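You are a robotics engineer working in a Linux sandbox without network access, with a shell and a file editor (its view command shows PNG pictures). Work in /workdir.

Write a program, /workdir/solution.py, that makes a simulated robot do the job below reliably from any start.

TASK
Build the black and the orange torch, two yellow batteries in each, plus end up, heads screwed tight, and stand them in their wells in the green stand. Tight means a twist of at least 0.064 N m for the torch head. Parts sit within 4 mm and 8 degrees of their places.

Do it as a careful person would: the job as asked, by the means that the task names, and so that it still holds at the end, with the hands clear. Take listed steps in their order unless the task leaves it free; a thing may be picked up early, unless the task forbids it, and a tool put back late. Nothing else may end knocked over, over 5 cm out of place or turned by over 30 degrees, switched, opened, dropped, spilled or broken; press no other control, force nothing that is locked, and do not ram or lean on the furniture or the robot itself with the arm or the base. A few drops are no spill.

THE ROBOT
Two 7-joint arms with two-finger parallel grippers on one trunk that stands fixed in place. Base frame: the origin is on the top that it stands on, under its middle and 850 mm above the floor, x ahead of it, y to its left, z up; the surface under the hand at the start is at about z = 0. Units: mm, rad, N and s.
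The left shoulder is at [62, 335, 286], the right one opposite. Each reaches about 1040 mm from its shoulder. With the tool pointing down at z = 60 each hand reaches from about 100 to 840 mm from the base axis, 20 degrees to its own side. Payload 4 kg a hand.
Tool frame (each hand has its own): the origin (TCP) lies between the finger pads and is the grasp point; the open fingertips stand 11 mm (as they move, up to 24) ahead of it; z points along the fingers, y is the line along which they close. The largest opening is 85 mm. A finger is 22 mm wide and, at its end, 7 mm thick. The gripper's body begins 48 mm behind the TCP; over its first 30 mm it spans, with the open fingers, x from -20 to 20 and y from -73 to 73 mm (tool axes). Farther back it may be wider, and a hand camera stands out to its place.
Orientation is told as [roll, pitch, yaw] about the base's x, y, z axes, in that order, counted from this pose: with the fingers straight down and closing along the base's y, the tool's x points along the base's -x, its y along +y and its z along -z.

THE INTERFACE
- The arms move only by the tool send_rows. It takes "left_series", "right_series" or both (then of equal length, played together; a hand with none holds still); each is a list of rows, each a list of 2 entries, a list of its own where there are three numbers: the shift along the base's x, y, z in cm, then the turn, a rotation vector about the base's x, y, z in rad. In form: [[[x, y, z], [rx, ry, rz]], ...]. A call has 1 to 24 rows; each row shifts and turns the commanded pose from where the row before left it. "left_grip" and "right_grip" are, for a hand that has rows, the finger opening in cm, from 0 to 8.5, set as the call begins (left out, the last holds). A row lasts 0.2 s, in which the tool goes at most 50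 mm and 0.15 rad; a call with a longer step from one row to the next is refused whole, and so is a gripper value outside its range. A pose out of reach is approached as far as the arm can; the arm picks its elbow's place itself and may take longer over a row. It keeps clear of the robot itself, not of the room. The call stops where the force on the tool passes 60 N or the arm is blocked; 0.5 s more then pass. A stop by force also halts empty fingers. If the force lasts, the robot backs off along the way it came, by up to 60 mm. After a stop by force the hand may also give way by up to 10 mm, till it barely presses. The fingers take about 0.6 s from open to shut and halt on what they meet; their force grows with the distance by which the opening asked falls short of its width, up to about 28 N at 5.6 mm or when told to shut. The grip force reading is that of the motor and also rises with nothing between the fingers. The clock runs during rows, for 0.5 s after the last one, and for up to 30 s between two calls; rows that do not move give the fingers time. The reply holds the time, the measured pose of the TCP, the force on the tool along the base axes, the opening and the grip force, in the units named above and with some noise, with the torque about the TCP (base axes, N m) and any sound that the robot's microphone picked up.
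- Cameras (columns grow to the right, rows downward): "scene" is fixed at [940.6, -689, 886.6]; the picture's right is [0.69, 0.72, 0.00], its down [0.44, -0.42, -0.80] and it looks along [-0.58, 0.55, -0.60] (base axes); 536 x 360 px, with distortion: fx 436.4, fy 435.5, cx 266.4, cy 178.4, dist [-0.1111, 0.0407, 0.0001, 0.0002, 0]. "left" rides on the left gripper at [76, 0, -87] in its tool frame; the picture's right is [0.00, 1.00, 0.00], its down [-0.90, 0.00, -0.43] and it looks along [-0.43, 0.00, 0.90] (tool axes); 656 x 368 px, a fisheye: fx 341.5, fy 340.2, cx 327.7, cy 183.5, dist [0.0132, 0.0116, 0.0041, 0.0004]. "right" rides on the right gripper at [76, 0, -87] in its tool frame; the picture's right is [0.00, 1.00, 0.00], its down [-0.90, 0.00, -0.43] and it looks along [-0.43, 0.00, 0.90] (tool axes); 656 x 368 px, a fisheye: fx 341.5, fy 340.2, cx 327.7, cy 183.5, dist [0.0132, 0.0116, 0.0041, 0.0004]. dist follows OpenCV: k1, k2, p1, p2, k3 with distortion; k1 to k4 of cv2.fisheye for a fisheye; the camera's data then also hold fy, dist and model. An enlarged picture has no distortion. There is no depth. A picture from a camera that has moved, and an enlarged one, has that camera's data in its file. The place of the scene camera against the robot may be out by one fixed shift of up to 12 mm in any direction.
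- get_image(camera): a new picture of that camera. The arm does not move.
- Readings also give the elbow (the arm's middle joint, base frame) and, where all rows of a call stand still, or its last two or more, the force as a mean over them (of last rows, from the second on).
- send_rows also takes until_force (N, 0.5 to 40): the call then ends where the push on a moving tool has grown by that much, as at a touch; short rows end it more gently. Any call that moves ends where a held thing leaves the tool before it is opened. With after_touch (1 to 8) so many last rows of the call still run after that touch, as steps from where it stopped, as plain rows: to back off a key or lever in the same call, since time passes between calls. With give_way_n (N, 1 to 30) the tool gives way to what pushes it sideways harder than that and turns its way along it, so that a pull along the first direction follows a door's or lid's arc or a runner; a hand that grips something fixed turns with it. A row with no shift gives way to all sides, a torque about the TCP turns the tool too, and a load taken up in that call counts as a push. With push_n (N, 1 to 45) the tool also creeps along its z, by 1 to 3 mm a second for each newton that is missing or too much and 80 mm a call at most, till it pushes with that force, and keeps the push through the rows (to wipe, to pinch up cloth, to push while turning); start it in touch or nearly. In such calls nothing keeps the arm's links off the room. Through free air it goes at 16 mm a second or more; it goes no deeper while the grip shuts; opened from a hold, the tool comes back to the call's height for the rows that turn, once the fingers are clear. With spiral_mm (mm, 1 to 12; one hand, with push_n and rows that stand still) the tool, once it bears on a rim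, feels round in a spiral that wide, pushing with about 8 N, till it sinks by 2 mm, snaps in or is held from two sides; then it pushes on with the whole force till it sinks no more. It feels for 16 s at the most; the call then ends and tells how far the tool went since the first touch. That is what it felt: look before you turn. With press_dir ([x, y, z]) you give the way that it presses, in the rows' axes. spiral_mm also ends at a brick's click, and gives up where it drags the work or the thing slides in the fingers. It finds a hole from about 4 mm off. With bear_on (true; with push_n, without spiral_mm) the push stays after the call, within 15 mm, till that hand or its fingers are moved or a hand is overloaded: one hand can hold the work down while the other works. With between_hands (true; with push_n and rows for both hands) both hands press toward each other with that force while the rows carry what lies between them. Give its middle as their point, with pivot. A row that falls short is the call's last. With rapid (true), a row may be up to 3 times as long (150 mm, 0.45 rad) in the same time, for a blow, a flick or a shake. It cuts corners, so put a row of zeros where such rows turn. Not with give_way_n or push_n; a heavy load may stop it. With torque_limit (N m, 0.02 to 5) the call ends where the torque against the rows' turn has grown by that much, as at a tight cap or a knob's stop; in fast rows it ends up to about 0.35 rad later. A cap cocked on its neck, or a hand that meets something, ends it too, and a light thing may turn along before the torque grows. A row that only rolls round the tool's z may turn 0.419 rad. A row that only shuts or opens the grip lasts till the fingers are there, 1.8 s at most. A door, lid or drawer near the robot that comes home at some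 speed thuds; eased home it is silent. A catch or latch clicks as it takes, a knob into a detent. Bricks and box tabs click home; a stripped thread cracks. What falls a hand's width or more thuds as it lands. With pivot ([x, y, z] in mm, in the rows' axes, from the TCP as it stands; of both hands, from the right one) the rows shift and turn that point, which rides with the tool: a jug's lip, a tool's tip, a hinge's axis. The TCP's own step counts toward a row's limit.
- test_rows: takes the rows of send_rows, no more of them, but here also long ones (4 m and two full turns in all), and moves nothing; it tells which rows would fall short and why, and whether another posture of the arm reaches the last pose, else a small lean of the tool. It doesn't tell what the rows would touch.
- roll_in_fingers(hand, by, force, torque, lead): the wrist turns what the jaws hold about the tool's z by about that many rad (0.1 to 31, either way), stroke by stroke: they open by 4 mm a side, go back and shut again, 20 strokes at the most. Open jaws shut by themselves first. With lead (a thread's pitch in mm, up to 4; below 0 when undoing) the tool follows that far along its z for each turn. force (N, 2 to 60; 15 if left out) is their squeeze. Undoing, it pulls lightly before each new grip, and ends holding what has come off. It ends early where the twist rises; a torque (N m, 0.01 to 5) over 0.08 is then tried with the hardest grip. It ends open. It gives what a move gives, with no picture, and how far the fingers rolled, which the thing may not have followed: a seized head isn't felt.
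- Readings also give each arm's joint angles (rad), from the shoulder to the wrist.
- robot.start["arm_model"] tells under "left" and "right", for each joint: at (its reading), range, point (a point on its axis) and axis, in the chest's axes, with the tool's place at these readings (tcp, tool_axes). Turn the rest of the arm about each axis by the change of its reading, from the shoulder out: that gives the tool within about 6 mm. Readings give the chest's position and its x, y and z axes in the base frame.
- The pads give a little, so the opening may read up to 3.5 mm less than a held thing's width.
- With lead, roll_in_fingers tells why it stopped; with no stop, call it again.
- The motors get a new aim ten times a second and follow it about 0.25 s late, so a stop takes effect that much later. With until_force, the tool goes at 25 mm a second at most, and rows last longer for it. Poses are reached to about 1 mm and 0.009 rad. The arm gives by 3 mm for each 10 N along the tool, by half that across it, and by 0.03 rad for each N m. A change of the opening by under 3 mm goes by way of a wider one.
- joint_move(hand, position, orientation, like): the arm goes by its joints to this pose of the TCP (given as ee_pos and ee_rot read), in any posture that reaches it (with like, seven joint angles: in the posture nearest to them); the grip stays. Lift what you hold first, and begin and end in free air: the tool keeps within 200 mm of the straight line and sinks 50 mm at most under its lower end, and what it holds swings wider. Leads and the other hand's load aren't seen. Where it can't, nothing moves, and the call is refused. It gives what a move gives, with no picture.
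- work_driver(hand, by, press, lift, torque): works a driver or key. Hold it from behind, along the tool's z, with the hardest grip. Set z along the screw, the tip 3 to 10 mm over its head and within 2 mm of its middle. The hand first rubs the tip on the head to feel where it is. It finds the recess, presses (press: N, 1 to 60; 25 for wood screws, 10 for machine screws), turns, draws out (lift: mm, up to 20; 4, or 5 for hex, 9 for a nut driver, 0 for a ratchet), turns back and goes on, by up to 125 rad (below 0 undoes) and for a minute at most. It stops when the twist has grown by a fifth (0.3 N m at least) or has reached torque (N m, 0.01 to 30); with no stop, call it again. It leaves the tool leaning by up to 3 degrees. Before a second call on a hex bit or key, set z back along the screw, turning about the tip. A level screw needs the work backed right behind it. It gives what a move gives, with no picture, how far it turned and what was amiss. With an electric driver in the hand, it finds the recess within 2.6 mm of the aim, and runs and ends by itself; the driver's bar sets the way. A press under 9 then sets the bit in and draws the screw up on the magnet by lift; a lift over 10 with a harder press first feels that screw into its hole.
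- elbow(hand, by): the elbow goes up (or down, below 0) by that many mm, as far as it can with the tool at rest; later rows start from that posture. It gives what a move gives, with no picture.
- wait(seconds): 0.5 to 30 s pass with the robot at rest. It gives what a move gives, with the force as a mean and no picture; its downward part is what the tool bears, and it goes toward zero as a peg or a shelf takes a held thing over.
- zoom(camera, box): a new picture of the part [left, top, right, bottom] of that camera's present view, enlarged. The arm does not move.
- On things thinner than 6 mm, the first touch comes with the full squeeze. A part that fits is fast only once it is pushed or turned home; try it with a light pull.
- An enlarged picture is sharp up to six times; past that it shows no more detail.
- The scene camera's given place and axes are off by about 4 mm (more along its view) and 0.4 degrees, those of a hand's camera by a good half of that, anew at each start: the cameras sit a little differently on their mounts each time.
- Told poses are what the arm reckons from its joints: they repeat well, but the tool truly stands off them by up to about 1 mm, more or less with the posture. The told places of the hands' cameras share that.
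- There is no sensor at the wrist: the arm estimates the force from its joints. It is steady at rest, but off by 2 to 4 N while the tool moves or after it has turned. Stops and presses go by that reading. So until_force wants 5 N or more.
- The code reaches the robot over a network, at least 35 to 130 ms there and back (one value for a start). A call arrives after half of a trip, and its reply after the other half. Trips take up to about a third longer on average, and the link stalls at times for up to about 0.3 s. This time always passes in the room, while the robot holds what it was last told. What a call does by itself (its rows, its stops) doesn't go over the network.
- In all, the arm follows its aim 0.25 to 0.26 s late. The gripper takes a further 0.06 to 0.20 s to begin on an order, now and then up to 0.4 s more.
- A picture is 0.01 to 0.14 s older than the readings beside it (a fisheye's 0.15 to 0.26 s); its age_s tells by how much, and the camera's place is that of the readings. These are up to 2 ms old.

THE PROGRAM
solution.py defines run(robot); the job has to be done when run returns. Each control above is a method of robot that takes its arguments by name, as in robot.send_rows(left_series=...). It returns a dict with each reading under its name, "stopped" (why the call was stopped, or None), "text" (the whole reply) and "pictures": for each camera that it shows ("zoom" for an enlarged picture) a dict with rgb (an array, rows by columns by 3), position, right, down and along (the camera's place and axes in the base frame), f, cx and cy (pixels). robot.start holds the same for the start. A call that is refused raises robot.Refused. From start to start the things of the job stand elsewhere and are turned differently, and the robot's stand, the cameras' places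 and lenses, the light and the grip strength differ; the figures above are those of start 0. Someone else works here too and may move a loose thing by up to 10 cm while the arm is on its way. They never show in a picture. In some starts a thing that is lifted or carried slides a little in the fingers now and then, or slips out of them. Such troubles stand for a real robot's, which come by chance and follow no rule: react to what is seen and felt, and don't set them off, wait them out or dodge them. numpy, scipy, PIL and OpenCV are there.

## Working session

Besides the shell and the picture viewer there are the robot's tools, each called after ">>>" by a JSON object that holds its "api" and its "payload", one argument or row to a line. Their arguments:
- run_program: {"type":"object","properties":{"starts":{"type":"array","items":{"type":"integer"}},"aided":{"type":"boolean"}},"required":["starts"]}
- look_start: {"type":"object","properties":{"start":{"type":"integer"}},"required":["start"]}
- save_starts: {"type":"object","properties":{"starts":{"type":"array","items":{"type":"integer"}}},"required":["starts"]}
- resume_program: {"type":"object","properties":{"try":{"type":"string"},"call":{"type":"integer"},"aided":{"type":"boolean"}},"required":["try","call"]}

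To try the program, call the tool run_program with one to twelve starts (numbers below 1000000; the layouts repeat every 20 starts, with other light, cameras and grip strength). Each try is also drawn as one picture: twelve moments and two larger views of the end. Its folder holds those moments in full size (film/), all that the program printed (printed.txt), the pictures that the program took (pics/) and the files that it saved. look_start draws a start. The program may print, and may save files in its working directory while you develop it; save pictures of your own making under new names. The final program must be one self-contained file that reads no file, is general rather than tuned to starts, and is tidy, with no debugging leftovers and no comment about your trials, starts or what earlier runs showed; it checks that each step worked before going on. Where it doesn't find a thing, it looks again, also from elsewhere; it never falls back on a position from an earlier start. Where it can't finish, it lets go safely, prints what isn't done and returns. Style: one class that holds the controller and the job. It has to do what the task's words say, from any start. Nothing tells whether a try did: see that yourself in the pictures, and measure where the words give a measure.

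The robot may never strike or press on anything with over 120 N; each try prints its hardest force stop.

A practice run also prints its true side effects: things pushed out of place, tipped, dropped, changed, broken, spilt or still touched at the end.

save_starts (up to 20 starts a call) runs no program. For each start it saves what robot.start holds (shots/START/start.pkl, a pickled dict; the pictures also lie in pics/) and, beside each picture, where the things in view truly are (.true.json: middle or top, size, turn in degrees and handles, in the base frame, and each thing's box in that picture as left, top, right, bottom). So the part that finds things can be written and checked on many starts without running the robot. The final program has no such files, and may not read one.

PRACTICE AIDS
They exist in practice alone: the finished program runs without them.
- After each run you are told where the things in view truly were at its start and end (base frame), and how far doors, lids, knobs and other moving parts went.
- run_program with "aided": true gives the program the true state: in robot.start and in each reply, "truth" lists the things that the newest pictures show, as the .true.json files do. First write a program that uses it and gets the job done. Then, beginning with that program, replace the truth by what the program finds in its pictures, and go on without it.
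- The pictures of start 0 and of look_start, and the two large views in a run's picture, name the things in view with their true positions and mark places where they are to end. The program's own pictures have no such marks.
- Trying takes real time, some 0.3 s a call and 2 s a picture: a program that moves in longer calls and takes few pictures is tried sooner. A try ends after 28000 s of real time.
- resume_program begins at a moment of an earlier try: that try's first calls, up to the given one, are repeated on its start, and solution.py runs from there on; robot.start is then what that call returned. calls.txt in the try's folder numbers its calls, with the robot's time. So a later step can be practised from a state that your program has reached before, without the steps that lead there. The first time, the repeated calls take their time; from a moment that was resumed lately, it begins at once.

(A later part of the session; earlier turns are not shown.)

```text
truly, at the start (base frame, mm): torch barrel middle [388.0, 121.0, 162.0], turned -81.0 degrees; long life battery middle [209.0, -205.0, 25.0], turned 78.0 degrees; long life battery middle [401.0, -266.0, 25.0], turned -93.0 degrees; torch barrel middle [228.0, -124.0, 61.0], turned 7.0 degrees; long life battery middle [29.0, -126.0, 25.0], turned 64.0 degrees; long life battery middle [285.0, 50.0, 25.0], turned 89.0 degrees; torch head middle [373.0, 27.0, 51.0], turned -90.0 degrees; torch head middle [273.0, -277.0, 15.0], turned -61.0 degrees; inspection lamp switch middle [525.0, -248.0, 441.0], turned to -18.0 degrees (shut -18.0, open 18.0); black torch switch middle [370.0, 115.0, 181.0], slid to -0.0 (shut 0.0, open 7.0); optical fibre middle [422.0, 124.0, 97.0]; optical fibre middle [358.0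, 159.0, 106.0]; sprung fixture plate middle [374.0, 95.0, 57.0], slid to -0.0 (shut 0.0, open 4.0); optical fibre middle [400.0, -102.0, 60.0]; banana plug middle [498.0, 9.0, 6.0], turned -62.0 degrees; limit switch roller lever middle [343.0, -34.0, 26.0], turned to -0.0 degrees (shut 0.0, open 9.0)
truly, at the end (base frame, mm): torch barrel middle [444.0, -333.0, 67.0], turned -135.0 degrees; long life battery middle [445.0, -335.0, 97.0], turned 61.0 degrees; long life battery middle [445.0, -418.0, 47.0], turned -144.0 degrees; torch barrel middle [446.0, -417.0, 67.0], turned -149.0 degrees; long life battery middle [445.0, -418.0, 97.0], turned 35.0 degrees; long life battery middle [445.0, -335.0, 47.0], turned 55.0 degrees; torch head middle [445.0, -334.0, 133.0], turned 141.0 degrees; torch head middle [446.0, -418.0, 133.0], turned -100.0 degrees; tester contact slider middle [280.0, -627.0, 40.0], slid to 30.0 (shut 0.0, open 30.0); battery test button middle [242.0, -620.0, 26.0], slid to -0.0 (shut 0.0, open 3.0); battery tester middle [268.0, -585.0, 24.0], turned -90.0 degrees; rechargeable battery middle [295.0, -451.0, 29.0], turned -65.0 degrees; alkaline battery middle [243.0, -449.0, 29.0], turned -115.0 degrees; zinc carbon battery middle [347.0, -453.0, 29.0], turned -15.0 degrees; torch bulb middle [415.0, -560.0, 19.0], turned -90.0 degrees; blackened torch bulb middle [415.0, -600.0, 19.0], turned -90.0 degrees
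truly, parts that move: inspection lamp switch turns from -18 (shut) to 18 (open) degrees: -18 at the start, -18 to -18 on the way, -18 at the end; black torch switch slides from 0 (shut) to 7 (open) mm: -0 at the start, -0 to -0 on the way, -0 at the end; sprung fixture plate slides from 0 (shut) to 4 (open) mm: -0 at the start, -0 to 0.5 on the way, -0 at the end; limit switch roller lever turns from 0 (shut) to 9 (open) degrees: -0 at the start, -0 to 0.5 on the way, -0 at the end; orange torch switch slides from 0 (shut) to 7 (open) mm: 0 at the start, 0 to 0 on the way, -0 at the end; blue torch switch slides from 0 (shut) to 7 (open) mm: 0 at the start, 0 to 0 on the way, 0 at the end; red torch switch slides from 0 (shut) to 7 (open) mm: 0 at the start, 0 to 0 on the way, 0 at the end; tester contact slider slides from 0 (shut) to 30 (open) mm: 30 at the start, 30 to 30 on the way, 30 at the end
93.45 109.81 241.36] z[-0.07  0.12 -0.99] x[-0.5   0.86  0.14] o62.6 True>
#249 t460         send r n2 p[396.0, 105.7, 273.0] F[0.4, 1.3, 0.4] w62.7 g0.1 e67 q  
#250 t461         send r n1 p[395.8, 105.9, 273.5] F[0.4, 1.2, 0.4] w62.7 g0.1 e67 q  
#251 t464         send r n9 p[393.2, 109.1, 241.0] F[-1.1, 0.8, -0.9] w62.7 g0.0 e71 q {'until_force': 7} 
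#251 t464    take right <orange torch [393.5  109.72 242.1 ] [ 0.07 -0.12  0.99]> <orange torch [393.5  109.72 242.1 ] [ 0.07 -0.12  0.99]>
#252 t465         send r n1 p[393.5, 109.4, 241.5] F[-0.8, 0.6, 1.3] w42.9 g27.0 e70 q {'right_grip': 0.0} 
#252 t465     = True
#253 t468         send r n12 p[403.8, 93.0, 382.2] F[-1.8, 0.2, -2.3] w42.9 g26.5 e57 q[0.6, 0.6, -0.5, 0.9, 0.1, 1.7, 1.1]  
#253 t468   insert right <seat orange well [ 444.92 -416.55   41.67]>
#254 t473         send r n22 p[419.4, -460.5, 221.3] F[0.2, -1.8, -2.3] w42.9 g26.9 e9 q[-0.4, 0.3, -0.0, 1.8, 0.0, 1.0, 1.4]  
#254 t473    gauge right
#255 t473       fit orange torch top [ 419.38 -460.62  221.77] axis [0.01 0.   1.  ] share 0.91 n 210
#255 t473     = True
#255 t473     hold <orange torch [-0.12  0.04 -0.47] [ 0.01  0.01 -1.  ]> None
#256 t473       fit orange well top [ 444.38 -416.09   41.65] axis [-0. -0.  1.] share 1.00 n 219
#257 t475         send r n3 p[444.6, -416.5, 211.4] F[0.6, -2.4, -4.1] w42.9 g26.0 e12 q  
#258 t476         send r n1 p[443.7, -416.5, 189.2] F[0.3, -1.9, -4.0] w42.9 g26.8 e12 q  
#259 t477         send r n1 p[444.7, -415.8, 189.5] F[0.5, -1.1, -4.4] w42.9 g26.6 e12 q  
#259 t477    lower right <seat orange well [ 444.38 -416.09   41.65]> 35.50
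#260 t481         send r n21 p[444.9, -415.6, 147.6] F[-1.8, 0.4, 1.1] w42.9 g26.9 e13 q[-0.3, 0.4, -0.1, 1.9, 0.0, 0.8, 1.2] {'until_force': 5} 
#260 t481     = 35.58
#261 t482         send r n1 p[444.9, -415.6, 147.7] F[-1.9, 0.5, 1.4] w58.3 g0.1 e13 q {'right_grip': 5.86} 
#262 t484         send r n3 p[444.8, -415.8, 192.4] F[-0.6, -0.1, 1.1] w58.3 g0.1 e12 q  
#262 t484   sits <orange torch [393.5  109.72 242.1 ] [ 0.07 -0.12  0.99]> <seat orange well [ 444.38 -416.09   41.65]> 34.00
#263 t485         send r n2 p[447.5, -413.7, 222.8] F[-1.0, 0.4, 1.8] w58.3 g0.0 e14 q  
#264 t485       fit orange lens top [ 445.93 -416.93  149.58] axis [-0. -0.  1.] share 0.89 n 151
#264 t485    = True
Both torches are built and stand in their wells.
#264 t485 withdraw
#265 t488         send r n7 p[280.6, -579.7, 298.8] F[-0.6, 0.1, 2.2] w58.3 g0.1 e0 q  
#265 t488 END cpu 14

start 43: the program ran to its end; ended at 451 s after 270 calls; force stops 0; side effects: none; picture: runs/014_start43/film.png
truly, at the start (base frame, mm): torch barrel middle [338.0, 270.0, 162.0], turned -81.0 degrees; long life battery middle [119.0, -51.0, 25.0], turned 20.0 degrees; long life battery middle [215.0, 48.0, 25.0], turned 21.0 degrees; torch barrel middle [299.0, -130.0, 61.0], turned -44.0 degrees; long life battery middle [213.0, 200.0, 25.0], turned 135.0 degrees; long life battery middle [28.0, -136.0, 25.0], turned 139.0 degrees; torch head middle [323.0, 177.0, 51.0], turned -90.0 degrees; torch head middle [259.0, -57.0, 15.0], turned -81.0 degrees; inspection lamp switch middle [475.0, -98.0, 441.0], turned to -18.0 degrees (shut -18.0, open 18.0); black torch switch middle [320.0, 265.0, 181.0], slid to -0.0 (shut 0.0, open 7.0); optical fibre middle [372.0, 274.0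, 97.0]; optical fibre middle [309.0, 309.0, 106.0]; optical fibre middle [350.0, 48.0, 60.0]; optical fibre middle [439.0, -48.0, 56.0]; white wire middle [482.0, 569.0, 2.0]; sprung fixture plate middle [324.0, 245.0, 57.0], slid to -0.0 (shut 0.0, open 4.0)
truly, at the end (base frame, mm): torch barrel middle [396.0, -183.0, 67.0], turned -121.0 degrees; long life battery middle [395.0, -267.0, 47.0], turned -80.0 degrees; long life battery middle [395.0, -184.0, 97.0], turned 24.0 degrees; torch barrel middle [395.0, -266.0, 67.0], turned -120.0 degrees; long life battery middle [396.0, -184.0, 47.0], turned 110.0 degrees; long life battery middle [395.0, -267.0, 97.0], turned 12.0 degrees; torch head middle [396.0, -183.0, 133.0], turned -156.0 degrees; torch head middle [396.0, -266.0, 133.0], turned 179.0 degrees; tester contact slider middle [230.0, -477.0, 40.0], slid to 30.0 (shut 0.0, open 30.0); torch head middle [500.0, -438.0, 135.0], turned -87.0 degrees; battery test button middle [192.0, -470.0, 26.0], slid to -0.0 (shut 0.0, open 3.0); blackened torch bulb middle [365.0, -450.0, 19.0], turned -90.0 degrees; acrylic post middle [95.0, 566.0, 39.0], turned -90.0 degrees; green torch switch middle [481.0, -439.0, 87.0], slid to 0.0 (shut 0.0, open 7.0); acrylic post middle [95.0, 614.0, 39.0], turned -90.0 degrees; battery tester middle [217.0, -435.0, 24.0], turned -90.0 degrees
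truly, parts that move: inspection lamp switch turns from -18 (shut) to 18 (open) degrees: -18 at the start, -18 to -18 on the way, -18 at the end; black torch switch slides from 0 (shut) to 7 (open) mm: -0 at the start, -0 to -0 on the way, -0 at the end; sprung fixture plate slides from 0 (shut) to 4 (open) mm: -0 at the start, -0 to -0 on the way, -0 at the end; orange torch switch slides from 0 (shut) to 7 (open) mm: 0 at the start, 0 to 0 on the way, -0 at the end; blue torch switch slides from 0 (shut) to 7 (open) mm: 0 at the start, 0 to 0 on the way, 0 at the end; red torch switch slides from 0 (shut) to 7 (open) mm: 0 at the start, 0 to 0 on the way, 0 at the end; tester contact slider slides from 0 (shut) to 30 (open) mm: 30 at the start, 30 to 30 on the way, 30 at the end; battery test button slides from 0 (shut) to 3 (open) mm: -0 at the start, -0 to -0 on the way, -0 at the end
.7] F[0.3, 1.3, -1.6] w63.2 g0.0 e8 q  
#254 t424         send r n1 p[346.8, 256.6, 274.6] F[0.5, 1.4, -1.6] w63.2 g0.1 e7 q  
#255 t426         send r n9 p[344.8, 259.7, 241.3] F[-0.1, -1.5, 2.4] w63.2 g0.0 e9 q {'until_force': 7} 
#255 t426    take right <orange torch [344.72 260.36 241.32] [ 0.07 -0.12  0.99]> <orange torch [344.72 260.36 241.32] [ 0.07 -0.12  0.99]>
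#256 t428         send r n1 p[344.6, 260.2, 242.2] F[-0.6, 0.7, 2.2] w42.4 g44.7 e9 q {'right_grip': 0.0} 
#256 t428     = True
#257 t430         send r n12 p[355.4, 242.9, 383.1] F[-0.7, -1.0, -1.1] w42.4 g44.6 e3 q[1.2, 0.7, 0.1, 0.5, 0.0, 1.7, -1.1]  
#257 t430   insert right <seat orange well [ 395.31 -267.49   38.99]>
#258 t435         send r n20 p[353.1, -242.7, 220.1] F[0.3, -1.0, -0.3] w42.4 g44.8 e4 q[0.8, 0.0, 0.3, 2.2, 0.3, 0.8, -1.2]  
#258 t435    gauge right
#259 t435       fit orange torch top [ 352.33 -242.54  218.01] axis [ 0. -0.  1.] share 0.90 n 214
#259 t435     = True
#259 t435     hold <orange torch [-1.26  0.24  1.83] [ 0.26  0.   -0.96]> None
#260 t435       fit orange well top [ 395.51 -265.81   39.04] axis [ 0. -0.  1.] share 1.00 n 219
#261 t437         send r n3 p[396.0, -266.4, 211.5] F[0.2, -0.8, -2.7] w42.4 g44.5 e9 q  
#262 t438         send r n1 p[396.3, -265.4, 189.2] F[0.4, -1.7, -1.4] w42.4 g44.4 e20 q  
#263 t438         send r n1 p[396.0, -265.6, 189.4] F[0.0, -1.3, -1.2] w42.4 g44.6 e19 q  
#264 t439         send r n1 p[396.1, -265.6, 188.9] F[0.7, -2.2, -1.3] w42.4 g44.3 e19 q  
#264 t439    lower right <seat orange well [ 395.51 -265.81   39.04]> 35.50
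#265 t444         send r n21 p[396.5, -266.2, 147.5] F[0.2, 0.6, -1.5] w42.4 g45.2 e33 q[0.8, 0.2, 0.5, 2.3, 0.2, 0.5, -1.0] {'until_force': 5} 
#265 t444     = 35.63
#266 t445         send r n1 p[396.5, -266.2, 147.5] F[0.3, 1.2, -1.3] w58.4 g0.0 e33 q {'right_grip': 5.86} 
#267 t446         send r n3 p[395.8, -265.8, 192.5] F[0.2, 0.5, 0.3] w58.4 g0.1 e17 q  
#267 t446   sits <orange torch [344.72 260.36 241.32] [ 0.07 -0.12  0.99]> <seat orange well [ 395.51 -265.81   39.04]> 34.00
#268 t447         send r n3 p[396.7, -266.1, 219.3] F[-1.2, 0.3, -1.9] w58.4 g0.0 e18 q  
#269 t447       fit orange lens top [ 395.91 -266.48  146.96] axis [-0.  0.  1.] share 1.00 n 151
#269 t447    = True
Both torches are built and stand in their wells.
#269 t447 withdraw
#270 t450         send r n10 p[280.7, -579.1, 299.3] F[-2.1, 1.1, 0.3] w58.4 g0.0 e37 q[0.1, 0.1, 1.1, 1.8, -0.1, 1.3, -0.7]  
#270 t450 END cpu 17

start 44: the program ran to its end; ended at 452 s after 283 calls; force stops 0; side effects: none; picture: runs/014_start44/film.png
truly, at the start (base frame, mm): torch barrel middle [388.0, 220.0, 162.0], turned -81.0 degrees; long life battery middle [276.0, 70.0, 25.0], turned -44.0 degrees; long life battery middle [247.0, -125.0, 25.0], turned 55.0 degrees; torch barrel middle [165.0, -126.0, 61.0], turned 114.0 degrees; long life battery middle [284.0, -70.0, 25.0], turned 7.0 degrees; long life battery middle [430.0, -152.0, 25.0], turned -62.0 degrees; torch head middle [373.0, 127.0, 51.0], turned -90.0 degrees; torch head middle [260.0, -195.0, 15.0], turned -99.0 degrees; inspection lamp switch middle [525.0, -148.0, 441.0], turned to -18.0 degrees (shut -18.0, open 18.0); black torch switch middle [370.0, 215.0, 181.0], slid to -0.0 (shut 0.0, open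 7.0); optical fibre middle [422.0, 224.0, 97.0]; optical fibre middle [359.0, 259.0, 106.0]; torch head middle [550.0, -358.0, 135.0], turned -82.0 degrees; sprung fixture plate middle [374.0, 195.0, 57.0], slid to -0.0 (shut 0.0, open 4.0); limit switch roller lever middle [343.0, 65.0, 26.0], turned to -0.0 degrees (shut 0.0, open 9.0); blue torch switch middle [531.0, -360.0, 87.0], slid to 0.0 (shut 0.0, open 7.0)
truly, at the end (base frame, mm): torch barrel middle [444.0, -233.0, 67.0], turned -151.0 degrees; long life battery middle [443.0, -234.0, 47.0], turned -113.0 degrees; long life battery middle [247.0, -125.0, 25.0], turned 55.0 degrees; torch barrel middle [510.0, 210.0, 61.0], turned 133.0 degrees; long life battery middle [444.0, -234.0, 97.0], turned -30.0 degrees; long life battery middle [430.0, -152.0, 25.0], turned -62.0 degrees; torch head middle [444.0, -233.0, 133.0], turned 154.0 degrees; torch head middle [260.0, -195.0, 15.0], turned -99.0 degrees; tester contact slider middle [280.0, -527.0, 40.0], slid to 30.0 (shut 0.0, open 30.0); battery test button middle [242.0, -520.0, 26.0], slid to -0.0 (shut 0.0, open 3.0); acrylic post middle [145.0, 564.0, 39.0], turned -90.0 degrees; battery tester middle [267.0, -485.0, 24.0], turned -90.0 degrees; acrylic post middle [145.0, 516.0, 39.0], turned -90.0 degrees; blackened torch bulb middle [415.0, -500.0, 19.0], turned -90.0 degrees; post holder middle [145.0, 540.0, 10.0], turned -90.0 degrees; torch head middle [550.0, -488.0, 135.0], turned -87.0 degrees
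truly, parts that move: inspection lamp switch turns from -18 (shut) to 18 (open) degrees: -18 at the start, -18 to -18 on the way, -18 at the end; black torch switch slides from 0 (shut) to 7 (open) mm: -0 at the start, -0 to -0 on the way, -0 at the end; sprung fixture plate slides from 0 (shut) to 4 (open) mm: -0 at the start, -0 to 0.1 on the way, -0 at the end; limit switch roller lever turns from 0 (shut) to 9 (open) degrees: -0 at the start, -0 to -0 on the way, -0 at the end; blue torch switch slides from 0 (shut) to 7 (open) mm: 0 at the start, 0 to 0 on the way, 0 at the end; orange torch switch slides from 0 (shut) to 7 (open) mm: 0 at the start, 0 to 0 on the way, 0 at the end; red torch switch slides from 0 (shut) to 7 (open) mm: 0 at the start, 0 to 0 on the way, 0 at the end; tester contact slider slides from 0 (shut) to 30 (open) mm: 30 at the start, 30 to 30 on the way, 30 at the end
 [510.3  209.73 122.03] axis [-0.  0.  1.] share 0.68 n 215
#268 t431     key None
#268 t431    plan_grasp <orange barrel [510.3  209.73 122.03] [0. 0. 1.]> <seat tube [391.81 214.3  208.96]>
#268 t431     = <grasp left [510.3  209.73 122.29] z[-0. -0. -1.] x[1. 0. 0.] o53.0 True>
#269 t432         send l n2 p[509.9, 208.8, 153.8] F[0.3, 0.3, 1.4] w53.1 g0.0 e41 q  
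#270 t433         send l n1 p[510.7, 210.3, 154.2] F[-1.0, 0.2, 0.0] w53.1 g0.0 e42 q  
#271 t434         send l n1 p[510.6, 210.2, 154.2] F[-0.4, 0.8, -0.2] w53.1 g0.1 e42 q  
#272 t435         send l n1 p[510.0, 208.7, 154.1] F[-0.2, -0.5, -0.5] w53.1 g0.1 e42 q  
#273 t437         send l n8 p[510.3, 210.3, 122.4] F[0.1, 0.0, 1.1] w53.1 g0.1 e42 q {'until_force': 7} 
#273 t437    take left <orange barrel [510.3  209.73 122.03] [0. 0. 1.]> <orange barrel [510.3  209.73 122.03] [0. 0. 1.]>
#274 t439         send l n1 p[510.4, 210.2, 122.8] F[0.1, -0.2, 1.5] w32.0 g31.6 e42 q {'left_grip': 0.0} 
#274 t439     = True
#275 t440         send l n3 p[510.5, 210.2, 157.7] F[0.0, 0.2, -1.4] w32.0 g31.8 e41 q  
Stopped: the orange barrel could not be put into the tube. Not done: put the orange barrel in the tube; load the orange barrel; screw on the orange head; stand the orange torch in its well.
#275 t440 withdraw
#275 t440  set_down left
#276 t441         send l n2 p[509.8, 210.0, 160.5] F[-0.5, 0.1, 0.1] w32.0 g31.4 e40 q  
#276 t441   gauge left
#277 t441       fit orange barrel top [509.38 209.87 159.89] axis [-0.  0.  1.] share 0.74 n 140
#277 t441    = True
#277 t441    hold <orange barrel [-0.41  0.13  0.61] [-0. -0. -1.]> [-0.85 -0.53  0.01]
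#278 t442         send l n2 p[510.1, 209.7, 150.5] F[-1.1, 0.2, 2.0] w32.0 g31.8 e40 q  
#279 t443         send l n1 p[510.7, 210.0, 131.2] F[0.7, -0.1, -0.6] w32.0 g32.1 e40 q  
#279 t443   lower left <seat None [510. 210.   0.]> 4
#280 t445         send l n7 p[511.0, 210.4, 122.7] F[-0.4, -0.1, 0.8] w32.0 g31.9 e40 q {'until_force': 5} STOP stopped in row 7 (left hand): the force on the tool changed by as much as was asked; the commanded pose now lies on the row's line, as far along as the tool got
#280 t445    = -0.09
#281 t447         send l n1 p[511.0, 210.4, 122.6] F[-0.3, -0.3, 0.5] w53.1 g0.0 e40 q {'left_grip': 5.3} 
#282 t448         send l n3 p[510.6, 210.4, 167.7] F[0.3, 1.7, -0.8] w53.1 g0.1 e39 q  
#283 t452         send l n12 p[279.9, 579.3, 299.4] F[0.2, 1.4, 0.1] w53.1 g0.1 e3 q[-0.6, 0.1, 0.3, 1.8, -0.0, 1.3, -0.2]  
#283 t452 END cpu 14

start 45: the program ran to its end; ended at 789 s after 567 calls; force stops 0; side effects: none; picture: runs/014_start45/film.png
truly, at the start (base frame, mm): torch barrel middle [338.0, 270.0, 162.0], turned -81.0 degrees; long life battery middle [172.0, -122.0, 25.0], turned -176.0 degrees; long life battery middle [244.0, -77.0, 25.0], turned 82.0 degrees; torch barrel middle [83.0, -67.0, 61.0], turned 130.0 degrees; long life battery middle [227.0, 124.0, 25.0], turned -79.0 degrees; long life battery middle [52.0, -186.0, 25.0], turned -12.0 degrees; torch head middle [323.0, 177.0, 51.0], turned -90.0 degrees; torch head middle [192.0, -17.0, 15.0], turned -39.0 degrees; black torch switch middle [320.0, 265.0, 181.0], slid to -0.0 (shut 0.0, open 7.0); optical fibre middle [372.0, 274.0, 97.0]; optical fibre middle [309.0, 309.0, 106.0]; optical fibre middle [439.0, -48.0, 56.0]; sprung fixture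 plate middle [324.0, 245.0, 57.0], slid to -0.0 (shut 0.0, open 4.0); optical fibre middle [350.0, 48.0, 60.0]; white wire middle [482.0, 569.0, 2.0]; torch head middle [500.0, -308.0, 135.0], turned -82.0 degrees
truly, at the end (base frame, mm): torch barrel middle [338.0, 269.0, 162.0], turned -91.0 degrees; long life battery middle [172.0, -122.0, 25.0], turned -176.0 degrees; torch barrel middle [83.0, -67.0, 61.0], turned 130.0 degrees; long life battery middle [52.0, -186.0, 25.0], turned -12.0 degrees; torch head middle [343.0, 262.0, 228.0], turned -129.0 degrees; torch head middle [192.0, -17.0, 15.0], turned -39.0 degrees; tester contact slider middle [230.0, -477.0, 40.0], slid to 30.0 (shut 0.0, open 30.0); torch head middle [500.0, -438.0, 135.0], turned -87.0 degrees; battery test button middle [192.0, -470.0, 26.0], slid to -0.0 (shut 0.0, open 3.0); blackened torch bulb middle [365.0, -450.0, 19.0], turned -90.0 degrees; acrylic post middle [95.0, 566.0, 39.0], turned -90.0 degrees; green torch switch middle [481.0, -439.0, 87.0], slid to 0.0 (shut 0.0, open 7.0); acrylic post middle [95.0, 614.0, 39.0], turned -90.0 degrees; battery tester middle [217.0, -435.0, 24.0], turned -90.0 degrees; optical fibre middle [309.0, 309.0, 106.0]; black torch switch middle [320.0, 267.0, 182.0], slid to 0.0 (shut 0.0, open 7.0)
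truly, parts that move: black torch switch slides from 0 (shut) to 7 (open) mm: -0 at the start, -0 to -0 on the way, 0 at the end; sprung fixture plate slides from 0 (shut) to 4 (open) mm: -0 at the start, -0 to -0 on the way, -0 at the end; orange torch switch slides from 0 (shut) to 7 (open) mm: 0 at the start, 0 to 0 on the way, 0 at the end; limit switch roller lever turns from 0 (shut) to 9 (open) degrees: -0 at the start, -0 to -0 on the way, -0 at the end; blue torch switch slides from 0 (shut) to 7 (open) mm: 0 at the start, 0 to 0 on the way, 0 at the end; red torch switch slides from 0 (shut) to 7 (open) mm: 0 at the start, 0 to 0 on the way, 0 at the end; tester contact slider slides from 0 (shut) to 30 (open) mm: 30 at the start, 30 to 30 on the way, 30 at the end; battery test button slides from 0 (shut) to 3 (open) mm: -0 at the start, -0 to -0 on the way, -0 at the end
 t782         send l n15 p[292.8, 646.5, 257.1] F[-0.1, -0.6, -2.8] w64.4 g0.1 e165 q[-3.1, -0.4, -1.6, 2.0, -0.8, 1.1, 0.3]  
#560 t782         >> ['left hand out of reach, approached as far as the arm can: row 1 (row 1: joint 1 at its end (1 is at the shoulder); short by 11.0 mm and 0.07 rad)']
#561 t783         send l n15 p[292.8, 646.5, 257.1] F[-0.2, -0.8, -2.9] w64.4 g0.1 e165 q[-3.1, -0.4, -1.6, 2.0, -0.8, 1.1, 0.3]  
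#561 t783         >> ['left hand out of reach, approached as far as the arm can: row 1 (row 1: joint 1 at its end (1 is at the shoulder); short by 12.0 mm and 0.07 rad)']
#562 t784         send l n15 p[292.8, 646.5, 257.1] F[0.2, -0.7, -2.7] w64.4 g0.1 e165 q[-3.1, -0.4, -1.6, 2.0, -0.8, 1.1, 0.3]  
#562 t784         >> ['left hand out of reach, approached as far as the arm can: row 1 (row 1: joint 1 at its end (1 is at the shoulder); short by 12.0 mm and 0.07 rad)']
#563 t785         send l n15 p[292.8, 646.5, 257.1] F[0.6, -0.7, -2.8] w64.4 g0.0 e165 q[-3.1, -0.4, -1.6, 2.0, -0.8, 1.1, 0.3]  
#563 t785         >> ['left hand out of reach, approached as far as the arm can: row 1 (row 1: joint 1 at its end (1 is at the shoulder); short by 12.0 mm and 0.07 rad)']
#564 t786         send l n15 p[292.7, 647.6, 257.2] F[-0.7, 0.5, -1.2] w64.4 g0.1 e165 q[-3.1, -0.4, -1.6, 2.0, -0.8, 1.0, 0.3]  
#564 t786         >> ['left hand out of reach, approached as far as the arm can: row 1 (row 1: joint 1 at its end (1 is at the shoulder); short by 14.0 mm and 0.052 rad)']
#565 t786         send l n15 p[292.7, 647.6, 257.2] F[-0.6, -0.2, -0.8] w64.4 g0.1 e164 q[-3.1, -0.4, -1.6, 2.0, -0.8, 1.1, 0.3]  
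#565 t786         >> ['left hand out of reach, approached as far as the arm can: row 1 (row 1: joint 1 at its end (1 is at the shoulder); short by 14.0 mm and 0.052 rad)']
#566 t787         send l n15 p[293.1, 648.4, 257.0] F[-0.5, -0.7, -2.0] w64.4 g0.1 e162 q[-3.1, -0.4, -1.6, 2.0, -0.8, 1.0, 0.4]  
#566 t787         >> ['left hand out of reach, approached as far as the arm can: row 1 (row 1: joint 1 at its end (1 is at the shoulder); short by 14.0 mm and 0.052 rad)']
no clear way for the left arm
Stopped: the black torch could not be put into the black well. Not done: stand the black torch in its well; put the orange barrel in the tube; load the orange barrel; screw on the orange head; stand the orange torch in its well.
#566 t787 withdraw
#567 t789         send l n6 p[280.0, 579.7, 300.9] F[-0.1, 2.2, -1.8] w64.4 g0.1 e180 q  
#567 t789 END cpu 267

start 46: the program ran to its end; ended at 1319 s after 839 calls; force stops 0; side effects: none; picture: runs/014_start46/film.png
truly, at the start (base frame, mm): torch barrel middle [338.0, 270.0, 162.0], turned -81.0 degrees; long life battery middle [57.0, -163.0, 25.0], turned 114.0 degrees; long life battery middle [302.0, -149.0, 25.0], turned 4.0 degrees; torch barrel middle [110.0, 34.0, 61.0], turned 146.0 degrees; long life battery middle [266.0, -29.0, 25.0], turned -51.0 degrees; long life battery middle [311.0, -96.0, 25.0], turned -18.0 degrees; torch head middle [323.0, 177.0, 51.0], turned -90.0 degrees; torch head middle [238.0, -112.0, 15.0], turned -76.0 degrees; inspection lamp switch middle [475.0, -98.0, 441.0], turned to -18.0 degrees (shut -18.0, open 18.0); black torch switch middle [320.0, 265.0, 181.0], slid to -0.0 (shut 0.0, open 7.0); torch head middle [500.0, -308.0, 135.0],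 turned -82.0 degrees; torch head middle [500.0, -373.0, 135.0], turned -102.0 degrees; torch middle [499.0, -308.0, 69.0], turned -82.0 degrees; optical fibre middle [372.0, 274.0, 97.0]; torch head middle [500.0, -438.0, 135.0], turned -87.0 degrees; optical fibre middle [309.0, 309.0, 106.0]
truly, at the end (base frame, mm): torch barrel middle [339.0, 271.0, 162.0], turned -75.0 degrees; long life battery middle [57.0, -163.0, 25.0], turned 114.0 degrees; long life battery middle [302.0, -149.0, 25.0], turned 4.0 degrees; torch barrel middle [110.0, 34.0, 61.0], turned 146.0 degrees; torch head middle [344.0, 263.0, 228.0], turned -116.0 degrees; torch head middle [238.0, -112.0, 15.0], turned -76.0 degrees; tester contact slider middle [230.0, -477.0, 40.0], slid to 30.0 (shut 0.0, open 30.0); torch head middle [500.0, -438.0, 135.0], turned -87.0 degrees; battery test button middle [192.0, -470.0, 26.0], slid to -0.0 (shut 0.0, open 3.0); blackened torch bulb middle [365.0, -450.0, 19.0], turned -90.0 degrees; acrylic post middle [95.0, 566.0, 39.0], turned -90.0 degrees; acrylic post middle [95.0, 614.0, 39.0], turned -90.0 degrees; green torch switch middle [481.0, -439.0, 87.0], slid to 0.0 (shut 0.0, open 7.0); battery tester middle [217.0, -435.0, 24.0], turned -90.0 degrees; optical fibre middle [309.0, 309.0, 106.0]; torch bulb middle [365.0, -410.0, 19.0], turned -90.0 degrees
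truly, parts that move: inspection lamp switch turns from -18 (shut) to 18 (open) degrees: -18 at the start, -18 to -18 on the way, -18 at the end; black torch switch slides from 0 (shut) to 7 (open) mm: -0 at the start, -0 to -0 on the way, -0 at the end; limit switch roller lever turns from 0 (shut) to 9 (open) degrees: -0 at the start, -0 to -0 on the way, -0 at the end; orange torch switch slides from 0 (shut) to 7 (open) mm: 0 at the start, 0 to 0 on the way, 0 at the end; sprung fixture plate slides from 0 (shut) to 4 (open) mm: -0 at the start, -0 to 0.2 on the way, -0 at the end; blue torch switch slides from 0 (shut) to 7 (open) mm: 0 at the start, 0 to 0 on the way, 0 at the end; tester contact slider slides from 0 (shut) to 30 (open) mm: 30 at the start, 30 to 30 on the way, 30 at the end; battery test button slides from 0 (shut) to 3 (open) mm: -0 at the start, -0 to -0 on the way, -0 at the end
84     recognise left [ 32. 798.  25.] [<black torch None [ 0.04 -1.   -0.  ]>] 16
#826 t1284       fit black torch top [-33.29 800.79  18.75] axis [-1.   -0.    0.01] share 0.50 n 187
#826 t1284      = False
#826 t1284     recognise left [ 94. 626.  25.] [<black torch None [ 0.04 -1.   -0.  ]>] 16
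#827 t1284      = False
#828 t1300         send l n24 p[-14.0, 563.1, 291.8] F[2.0, 3.6, -5.3] w64.3 g0.1 e40 q[-2.6, -0.2, -0.6, 2.0, -0.1, 1.2, -2.2]  
#829 t1301         send l n1 p[-16.8, 558.1, 291.8] F[4.2, 2.8, -6.2] w64.3 g0.2 e43 q  
#830 t1301     recognise left [ 38.41 688.33  45.  ] [<black torch None [ 0.04 -1.   -0.  ]>] 110
#831 t1301       fit black torch top [-42.43 820.14  18.95] axis [-0.  1.  0.] share 0.58 n 115
#831 t1301      = False
#831 t1301     recognise left [ 56. 690.  25.] [<black torch None [ 0.04 -1.   -0.  ]>] 16
#832 t1301      = False
#832 t1301     recognise left [ 90. 686.  25.] [<black torch None [ 0.04 -1.   -0.  ]>] 16
#833 t1301      = False
#833 t1301     recognise left [ 28. 698.  25.] [<black torch None [ 0.04 -1.   -0.  ]>] 16
#834 t1301      = False
#834 t1301     recognise left [530. 632.  25.] [<black torch None [ 0.04 -1.   -0.  ]>] 16
#835 t1301       fit black torch top [543.41 721.81  18.99] axis [-0.01  1.    0.01] share 0.62 n 93
#835 t1301      = True
#835 t1301    plan_grasp <black torch [543.41 721.81  18.99] [-0.01  1.    0.01]> <seat black well [ 396.02 -181.47   39.99]>
#835 t1301     = <grasp left [544.43 579.3   22.81] z[-0.01  0.71 -0.7 ] x[-0.01  0.7   0.71] o62.6 False>
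#836 t1315         send l n24 p[524.6, 579.8, 101.0] F[1.6, 1.4, -0.8] w64.3 g0.1 e212 q[-2.7, -1.0, -2.2, 1.8, -0.1, 0.5, -1.4]  
#837 t1316         send l n1 p[544.2, 580.0, 93.5] F[1.2, 2.7, 1.0] w64.3 g0.2 e216 q  
#837 t1316    examine left <black torch [543.41 721.81  18.99] [-0.01  1.    0.01]>
#838 t1316       fit black torch top [548.97 706.56  19.18] axis [-0.04  1.    0.  ] share 0.12 n 181
#838 t1316       fit black torch top [538.89 566.14  18.06] axis [-0.04 -1.   -0.01] share 0.18 n 185
the black torch is not where it was
Stopped: the black torch could not be put into the black well. Not done: stand the black torch in its well; put the orange barrel in the tube; load the orange barrel; screw on the orange head; stand the orange torch in its well.
#838 t1316 withdraw
#839 t1319         send l n13 p[280.5, 579.6, 299.6] F[1.3, 2.3, -3.9] w64.3 g0.1 e113 q[-3.0, -0.3, -1.8, 1.8, -0.3, 1.3, -1.6]  
#839 t1319 END cpu 595

start 47: the program ran to its end; ended at 480 s after 281 calls; force stops 0; side effects: none; picture: runs/014_start47/film.png
truly, at the start (base frame, mm): torch barrel middle [388.0, 170.0, 162.0], turned -81.0 degrees; long life battery middle [311.0, -90.0, 25.0], turned 112.0 degrees; long life battery middle [320.0, -242.0, 25.0], turned -50.0 degrees; torch barrel middle [132.0, -226.0, 61.0], turned 130.0 degrees; long life battery middle [145.0, -113.0, 25.0], turned -26.0 degrees; long life battery middle [262.0, 66.0, 25.0], turned 155.0 degrees; torch head middle [373.0, 77.0, 51.0], turned -90.0 degrees; torch head middle [263.0, -176.0, 15.0], turned -89.0 degrees; inspection lamp switch middle [525.0, -198.0, 441.0], turned to -18.0 degrees (shut -18.0, open 18.0); black torch switch middle [370.0, 165.0, 181.0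], slid to -0.0 (shut 0.0, open 7.0); optical fibre middle [359.0, 209.0, 106.0]; optical fibre middle [422.0, 174.0, 97.0]; sprung fixture plate middle [374.0, 145.0, 57.0], slid to -0.0 (shut 0.0, open 4.0); orange torch switch middle [147.0, -213.0, 79.0], slid to 0.0 (shut 0.0, open 7.0); limit switch roller lever middle [343.0, 15.0, 26.0], turned to -0.0 degrees (shut 0.0, open 9.0); rechargeable battery middle [295.0, -344.0, 29.0], turned -90.0 degrees
truly, at the end (base frame, mm): torch barrel middle [444.0, -282.0, 67.0], turned 150.0 degrees; long life battery middle [443.0, -283.0, 97.0], turned 9.0 degrees; long life battery middle [444.0, -368.0, 97.0], turned -75.0 degrees; torch barrel middle [444.0, -367.0, 67.0], turned -150.0 degrees; long life battery middle [444.0, -368.0, 47.0], turned -72.0 degrees; long life battery middle [444.0, -284.0, 47.0], turned 27.0 degrees; torch head middle [444.0, -283.0, 133.0], turned 21.0 degrees; torch head middle [445.0, -367.0, 133.0], turned -99.0 degrees; tester contact slider middle [280.0, -577.0, 40.0], slid to 30.0 (shut 0.0, open 30.0); battery test button middle [242.0, -570.0, 26.0], slid to -0.0 (shut 0.0, open 3.0); battery tester middle [267.0, -535.0, 24.0], turned -90.0 degrees; acrylic post middle [145.0, 514.0, 39.0], turned -90.0 degrees; blackened torch bulb middle [415.0, -550.0, 19.0], turned -90.0 degrees; torch head middle [550.0, -538.0, 135.0], turned -87.0 degrees; acrylic post middle [145.0, 466.0, 39.0], turned -90.0 degrees; torch bulb middle [415.0, -510.0, 19.0], turned -90.0 degrees
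truly, parts that move: inspection lamp switch turns from -18 (shut) to 18 (open) degrees: -18 at the start, -18 to -18 on the way, -18 at the end; black torch switch slides from 0 (shut) to 7 (open) mm: -0 at the start, -0 to 0.1 on the way, -0 at the end; sprung fixture plate slides from 0 (shut) to 4 (open) mm: -0 at the start, -0 to 0.2 on the way, -0 at the end; orange torch switch slides from 0 (shut) to 7 (open) mm: 0 at the start, 0 to 0 on the way, -0 at the end; limit switch roller lever turns from 0 (shut) to 9 (open) degrees: -0 at the start, -0 to -0 on the way, -0 at the end; blue torch switch slides from 0 (shut) to 7 (open) mm: 0 at the start, 0 to 0 on the way, 0 at the end; red torch switch slides from 0 (shut) to 7 (open) mm: 0 at the start, 0 to 0 on the way, 0 at the end; tester contact slider slides from 0 (shut) to 30 (open) mm: 30 at the start, 30 to 30 on the way, 30 at the end
.12  0.99]> <seat orange well [ 444.82 -367.51   40.55]>
#265 t454     = <grasp right [393.99 159.36 240.6 ] z[-0.07  0.12 -0.99] x[ 0.86 -0.49 -0.12] o62.6 True>
#266 t456         send r n2 p[396.0, 156.5, 272.8] F[-1.0, 0.6, 1.9] w62.6 g0.1 e4 q  
#267 t456         send r n1 p[396.4, 155.4, 271.8] F[-1.6, 2.3, 1.3] w62.6 g0.0 e3 q  
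#268 t458         send r n8 p[394.1, 159.3, 241.0] F[0.6, -2.2, 0.7] w62.6 g0.1 e3 q {'until_force': 7} 
#268 t458    take right <orange torch [394.05 159.27 241.34] [ 0.07 -0.12  0.99]> <orange torch [394.05 159.27 241.34] [ 0.07 -0.12  0.99]>
#269 t460         send r n1 p[394.0, 159.5, 240.7] F[0.3, -3.3, 0.5] w42.5 g41.0 e3 q {'right_grip': 0.0} 
#269 t460     = True
#270 t463         send r n12 p[403.8, 142.2, 381.9] F[0.7, -2.9, -4.6] w42.5 g40.9 e4 q[0.9, 0.7, 0.0, 0.7, -0.2, 1.8, -1.4]  
#270 t463   insert right <seat orange well [ 444.82 -367.51   40.55]>
#271 t468         send r n21 p[444.3, -342.1, 220.8] F[-1.6, -1.6, -2.3] w42.5 g40.9 e32 q[0.3, 0.3, 0.4, 1.8, -0.1, 1.0, -1.4]  
#271 t468    gauge right
#272 t468       fit orange torch top [ 444.04 -341.21  221.6 ] axis [-0.01  0.    1.  ] share 0.94 n 209
#272 t468     = True
#272 t468     hold <orange torch [-0.89  0.25 -0.8 ] [-0.  0. -1.]> None
#273 t468       fit orange well top [ 444.74 -367.7    40.57] axis [-0. -0.  1.] share 1.00 n 174
#274 t469         send r n2 p[444.9, -368.6, 209.6] F[-0.1, -2.7, -4.1] w42.5 g40.8 e34 q  
#275 t470         send r n1 p[444.8, -368.7, 187.6] F[-0.9, -0.3, -2.7] w42.5 g41.3 e38 q  
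#275 t470    lower right <seat orange well [ 444.74 -367.7    40.57]> 35.50
#276 t475         send r n21 p[445.5, -368.1, 146.3] F[0.3, -0.2, 0.0] w42.5 g40.4 e47 q[0.2, 0.4, 0.4, 2.0, -0.2, 0.8, -1.2] {'until_force': 5} 
#276 t475     = 35.46
#277 t476         send r n1 p[445.5, -368.1, 146.3] F[0.5, -0.3, 0.2] w59.2 g0.1 e47 q {'right_grip': 5.86} 
#278 t477         send r n3 p[445.3, -368.5, 191.3] F[-1.1, -0.4, 0.2] w59.2 g0.0 e42 q  
#278 t477   sits <orange torch [394.05 159.27 241.34] [ 0.07 -0.12  0.99]> <seat orange well [ 444.74 -367.7    40.57]> 34.00
#279 t478         send r n2 p[446.5, -370.9, 220.6] F[0.0, -0.7, -1.3] w59.2 g0.1 e41 q  
#280 t478       fit orange lens top [ 444.51 -368.27  148.49] axis [-0.  0.  1.] share 0.97 n 151
#280 t478    = True
Both torches are built and stand in their wells.
#280 t478 withdraw
#281 t480         send r n8 p[279.4, -579.9, 300.3] F[-2.6, -2.0, -0.2] w59.2 g0.1 e23 q  
#281 t480 END cpu 13

start 48: the program ran to its end; ended at 32 s after 30 calls; force stops 0; side effects: none; picture: runs/014_start48/film.png
truly, at the start (base frame, mm): torch barrel middle [338.0, 270.0, 162.0], turned -81.0 degrees; long life battery middle [474.0, 6.0, 25.0], turned -96.0 degrees; long life battery middle [207.0, 262.0, 25.0], turned 89.0 degrees; torch barrel middle [74.0, -69.0, 61.0], turned 121.0 degrees; long life battery middle [186.0, 198.0, 25.0], turned -39.0 degrees; long life battery middle [150.0, 45.0, 25.0], turned -2.0 degrees; torch head middle [323.0, 177.0, 51.0], turned -90.0 degrees; torch head middle [153.0, -151.0, 15.0], turned -87.0 degrees; inspection lamp switch middle [475.0, -98.0, 441.0], turned to -18.0 degrees (shut -18.0, open 18.0); optical fibre middle [350.0, 48.0, 60.0];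 black torch switch middle [320.0, 265.0, 181.0], slid to -0.0 (shut 0.0, open 7.0); limit switch roller lever middle [293.0, 115.0, 26.0], turned to -0.0 degrees (shut 0.0, open 9.0); optical fibre middle [372.0, 274.0, 97.0]; sprung fixture plate middle [324.0, 245.0, 57.0], slid to -0.0 (shut 0.0, open 4.0); banana plug middle [448.0, 159.0, 6.0], turned -62.0 degrees; optical fibre middle [309.0, 309.0, 106.0]
truly, at the end (base frame, mm): torch barrel middle [338.0, 270.0, 162.0], turned -81.0 degrees; long life battery middle [474.0, 6.0, 25.0], turned -96.0 degrees; long life battery middle [207.0, 262.0, 25.0], turned 89.0 degrees; torch barrel middle [74.0, -69.0, 61.0], turned 121.0 degrees; long life battery middle [186.0, 198.0, 25.0], turned -39.0 degrees; long life battery middle [150.0, 45.0, 25.0], turned -2.0 degrees; torch head middle [323.0, 177.0, 51.0], turned -90.0 degrees; torch head middle [153.0, -151.0, 15.0], turned -87.0 degrees; tester contact slider middle [230.0, -477.0, 40.0], slid to 30.0 (shut 0.0, open 30.0); battery test button middle [192.0, -470.0, 26.0], slid to -0.0 (shut 0.0, open 3.0); torch head middle [500.0, -438.0, 135.0], turned -87.0 degrees; blackened torch bulb middle [365.0, -450.0, 19.0], turned -90.0 degrees; acrylic post middle [95.0, 566.0, 39.0], turned -90.0 degrees; green torch switch middle [481.0, -439.0, 87.0], slid to 0.0 (shut 0.0, open 7.0); acrylic post middle [95.0, 614.0, 39.0], turned -90.0 degrees; battery tester middle [217.0, -435.0, 24.0], turned -90.0 degrees
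truly, parts that move: inspection lamp switch turns from -18 (shut) to 18 (open) degrees: -18 at the start, -18 to -18 on the way, -18 at the end; black torch switch slides from 0 (shut) to 7 (open) mm: -0 at the start, -0 to -0 on the way, -0 at the end; limit switch roller lever turns from 0 (shut) to 9 (open) degrees: -0 at the start, -0 to -0 on the way, -0 at the end; sprung fixture plate slides from 0 (shut) to 4 (open) mm: -0 at the start, -0 to -0 on the way, -0 at the end; orange torch switch slides from 0 (shut) to 7 (open) mm: 0 at the start, 0 to 0 on the way, 0 at the end; blue torch switch slides from 0 (shut) to 7 (open) mm: 0 at the start, 0 to 0 on the way, 0 at the end; red torch switch slides from 0 (shut) to 7 (open) mm: 0 at the start, 0 to 0 on the way, 0 at the end; tester contact slider slides from 0 (shut) to 30 (open) mm: 30 at the start, 30 to 30 on the way, 30 at the end
. 1.]>] 16
#12 t3   = False
#13 t3  recognise right [464.   6.  25.] [<yellow battery None [0. 0. 1.]>] 16
#14 t3       fit yellow battery top [476.69   5.72  50.01] axis [-0.  0.  1.] share 0.97 n 155
#14 t3       fit yellow battery top [449.89  11.17  85.99] axis [ 0. -0.  1.] share 0.61 n 155
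#14 t3   = True
#15 t9         send l n4 p[279.9, 580.4, 299.8] F[0.3, -1.2, 0.4] w85.1 g0.1 e14 q  
#16 t14         send r n22 p[303.2, -97.9, 295.4] F[-0.1, 5.2, -2.5] w85.1 g0.0 e9 q[1.1, 0.1, 0.3, 1.8, -0.1, 1.3, -0.3]  
#17 t14  recognise right [ -2. -68.  25.] [<orange barrel None [0. 0. 1.]> <orange head None [0. 0. 1.]>] 16
#18 t14       fit orange barrel top [ 68.68 -70.18 122.08] axis [-0. -0.  1.] share 0.85 n 189
#18 t14   = True
#18 t14  recognise right [ 176. -142.   25.] [<orange head None [0. 0. 1.]>] 16
#19 t14       fit orange head top [ 151.86 -153.86   30.08] axis [0. 0. 1.] share 1.00 n 189
#19 t14   = True
#19 t14 calibrate right orange well [ 397.02 -273.35   40.1 ] [0. 0. 1.]
#20 t19         send r n20 p[396.8, -272.8, 159.3] F[-0.8, 3.1, 0.8] w85.1 g0.0 e93 q[0.8, 0.4, 0.9, 2.1, -0.4, 0.9, -1.9]  
#21 t19       fit orange well top [ 392.28 -265.35   40.15] axis [-0. -0.  1.] share 0.49 n 219
#22 t21         send r n5 p[392.0, -265.3, 90.4] F[-0.1, 2.4, -0.9] w85.1 g0.1 e85 q  
#23 t21       fit orange well top [ 394.42 -265.48   40.21] axis [-0. -0.  1.] share 0.37 n 219
#24 t24         send r n12 p[393.0, -264.8, 91.0] F[-0.5, 4.8, -1.2] w85.1 g0.0 e26 q[0.4, 0.4, 0.2, 2.2, -0.2, 0.6, -0.3]  
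#25 t24       fit orange well top [ 393.05 -268.71   40.2 ] axis [-0. -0.  1.] share 0.33 n 219
#26 t27         send r n12 p[391.2, -265.0, 89.5] F[-0.8, 3.7, -1.5] w85.1 g0.0 e29 q[0.1, 0.4, -0.2, 2.2, 0.1, 0.6, 0.8]  
#27 t27       fit orange well top [ 396.89 -270.91   40.2 ] axis [0. 0. 1.] share 0.37 n 219
#28 t29         send r n4 p[392.8, -265.4, 160.9] F[-1.2, 4.0, -3.6] w85.1 g0.0 e38 q  
#29 t29       fit orange well top [ 397.43 -268.7    40.21] axis [-0.  0.  1.] share 0.42 n 219
Stopped: the orange well is not to be seen. Not done: find the parts; put the black barrel in the tube; load the black barrel; screw on the black head; stand the black torch in its well; put the orange barrel in the tube; load the orange barrel; screw on the orange head; stand the orange torch in its well.
#29 t29 withdraw
#30 t32         send r n10 p[279.1, -580.1, 299.0] F[-1.6, 6.1, -1.2] w85.1 g0.1 e1 q[-0.7, 0.1, 0.2, 1.8, -0.0, 1.3, 1.3]  
#30 t32 END cpu 5

start 49: the program ran to its end; ended at 1859 s after 1011 calls; force stops 0; side effects: none; picture: runs/014_start49/film.png
truly, at the start (base frame, mm): torch barrel middle [338.0, 370.0, 162.0], turned -81.0 degrees; long life battery middle [67.0, 159.0, 25.0], turned -150.0 degrees; long life battery middle [267.0, -40.0, 25.0], turned -173.0 degrees; torch barrel middle [-40.0, 97.0, 61.0], turned 127.0 degrees; long life battery middle [265.0, 47.0, 25.0], turned 135.0 degrees; long life battery middle [213.0, 207.0, 25.0], turned 134.0 degrees; torch head middle [323.0, 277.0, 51.0], turned -90.0 degrees; torch head middle [146.0, -41.0, 15.0], turned -52.0 degrees; black torch switch middle [320.0, 365.0, 181.0], slid to -0.0 (shut 0.0, open 7.0); optical fibre middle [372.0, 374.0, 97.0];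 optical fibre middle [309.0, 409.0, 106.0]; sprung fixture plate middle [324.0, 345.0, 57.0], slid to -0.0 (shut 0.0, open 4.0); torch head middle [500.0, -208.0, 135.0], turned -82.0 degrees; optical fibre middle [350.0, 148.0, 60.0]; limit switch roller lever middle [293.0, 215.0, 26.0], turned to -0.0 degrees (shut 0.0, open 9.0); blue torch switch middle [481.0, -210.0, 87.0], slid to 0.0 (shut 0.0, open 7.0)
truly, at the end (base frame, mm): torch barrel middle [394.0, -83.0, 67.0], turned -136.0 degrees; long life battery middle [67.0, 159.0, 25.0], turned -150.0 degrees; long life battery middle [267.0, -40.0, 25.0], turned -173.0 degrees; torch barrel middle [-40.0, 97.0, 61.0], turned 127.0 degrees; torch head middle [395.0, -83.0, 133.0], turned -162.0 degrees; torch head middle [146.0, -41.0, 15.0], turned -52.0 degrees; optical fibre middle [309.0, 409.0, 106.0]; optical fibre middle [372.0, 374.0, 97.0]; tester contact slider middle [230.0, -377.0, 40.0], slid to 30.0 (shut 0.0, open 30.0); acrylic post middle [95.0, 666.0, 39.0], turned -90.0 degrees; sprung fixture plate middle [324.0, 345.0, 57.0], slid to -0.0 (shut 0.0, open 4.0); acrylic post middle [95.0, 714.0, 39.0], turned -90.0 degrees; battery test button middle [192.0, -370.0, 26.0], slid to -0.0 (shut 0.0, open 3.0); torch head middle [500.0, -338.0, 135.0], turned -87.0 degrees; post holder middle [95.0, 690.0, 10.0], turned -90.0 degrees; white wire middle [482.0, 669.0, 2.0]
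truly, parts that move: black torch switch slides from 0 (shut) to 7 (open) mm: -0 at the start, -0 to -0 on the way, -0 at the end; sprung fixture plate slides from 0 (shut) to 4 (open) mm: -0 at the start, -0 to 0.3 on the way, -0 at the end; limit switch roller lever turns from 0 (shut) to 9 (open) degrees: -0 at the start, -0 to 0.1 on the way, -0 at the end; blue torch switch slides from 0 (shut) to 7 (open) mm: 0 at the start, 0 to 0 on the way, 0 at the end; red torch switch slides from 0 (shut) to 7 (open) mm: 0 at the start, 0 to 0 on the way, 0 at the end; tester contact slider slides from 0 (shut) to 30 (open) mm: 30 at the start, 30 to 30 on the way, 30 at the end; battery test button slides from 0 (shut) to 3 (open) mm: -0 at the start, -0 to -0 on the way, -0 at the end; orange torch switch slides from 0 (shut) to 7 (open) mm: 0 at the start, 0 to 0 on the way, 0 at the end
88 t1818         send l n9 p[364.7, 15.3, 313.3] F[-1.8, -0.5, 0.7] w58.2 g0.1 e30 q  
#989 t1818     recognise left [396.93 -77.46  45.  ] [<black torch None [0. 0. 1.]>] 110
#990 t1818      = False
#991 t1825         send l n8 p[396.9, 315.4, 298.1] F[-0.3, -0.2, 1.1] w58.2 g0.1 e65 q  
#992 t1825     recognise left [396.93 -77.46  45.  ] [<black torch None [0. 0. 1.]>] 110
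#993 t1825       fit black torch top [507.96  -1.14  18.97] axis [0.99 0.11 0.01] share 0.45 n 113
#993 t1825      = False
#994 t1831         send l n24 p[227.6, -218.6, 298.7] F[-2.0, -1.2, 2.9] w58.2 g0.1 e68 q[-1.7, -0.7, -2.6, 0.9, -0.3, 1.6, 0.1]  
#995 t1832         send l n1 p[223.4, -232.0, 298.6] F[-0.3, 0.1, 1.6] w58.2 g0.0 e63 q  
#996 t1832     recognise left [396.93 -77.46  45.  ] [<black torch None [0. 0. 1.]>] 110
#997 t1832      = False
#997 t1832     recognise left [428. -18.  25.] [<black torch None [0. 0. 1.]>] 16
#998 t1832      = False
#998 t1832     recognise left [422.  10.  25.] [<black torch None [0. 0. 1.]>] 16
#999 t1832      = False
#999 t1832     recognise left [576.  -2.  25.] [<black torch None [0. 0. 1.]>] 16
#1000 t1832      = False
#1000 t1832     recognise left [384.  12.  25.] [<black torch None [0. 0. 1.]>] 16
#1001 t1832      = False
#1002 t1843         send l n8 p[222.0, 47.0, 298.8] F[-2.0, -0.9, 2.6] w58.2 g0.0 e43 q  
#1003 t1843     recognise left [496. 128.  25.] [<black torch None [0. 0. 1.]>] 16
#1004 t1843       fit black torch top [485.48  -7.02  18.76] axis [-0.03 -1.    0.01] share 0.48 n 190
#1004 t1843      = False
#1005 t1846         send l n9 p[371.5, -232.2, 292.8] F[0.0, 0.2, -0.5] w58.2 g0.0 e79 q  
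#1006 t1846     recognise left [396.93 -77.46  45.  ] [<black torch None [0. 0. 1.]>] 110
#1007 t1846       fit black torch top [469.52 -19.63 142.01] axis [ 0. -0.  1.] share 0.50 n 118
#1007 t1846      = False
#1007 t1846     recognise left [400. -16.  25.] [<black torch None [0. 0. 1.]>] 16
#1008 t1846      = False
#1009 t1854         send l n8 p[379.2, 51.3, 297.6] F[-0.2, 0.1, -0.1] w58.2 g0.1 e59 q  
not to be found: black torch
Stopped: the black torch could not be put into the black well. Not done: stand the black torch in its well; put the orange barrel in the tube; load the orange barrel; screw on the orange head; stand the orange torch in its well.
#1010 t1854 withdraw
#1011 t1859         send l n15 p[280.1, 579.4, 300.4] F[-1.6, -0.8, 1.7] w58.2 g0.0 e132 q[-2.9, -0.3, -1.7, 1.8, -0.3, 1.4, 1.2]  
#1011 t1859 END cpu 851

start 50: the program ran to its end; ended at 230 s after 258 calls; force stops 0; side effects: none; picture: runs/014_start50/film.png
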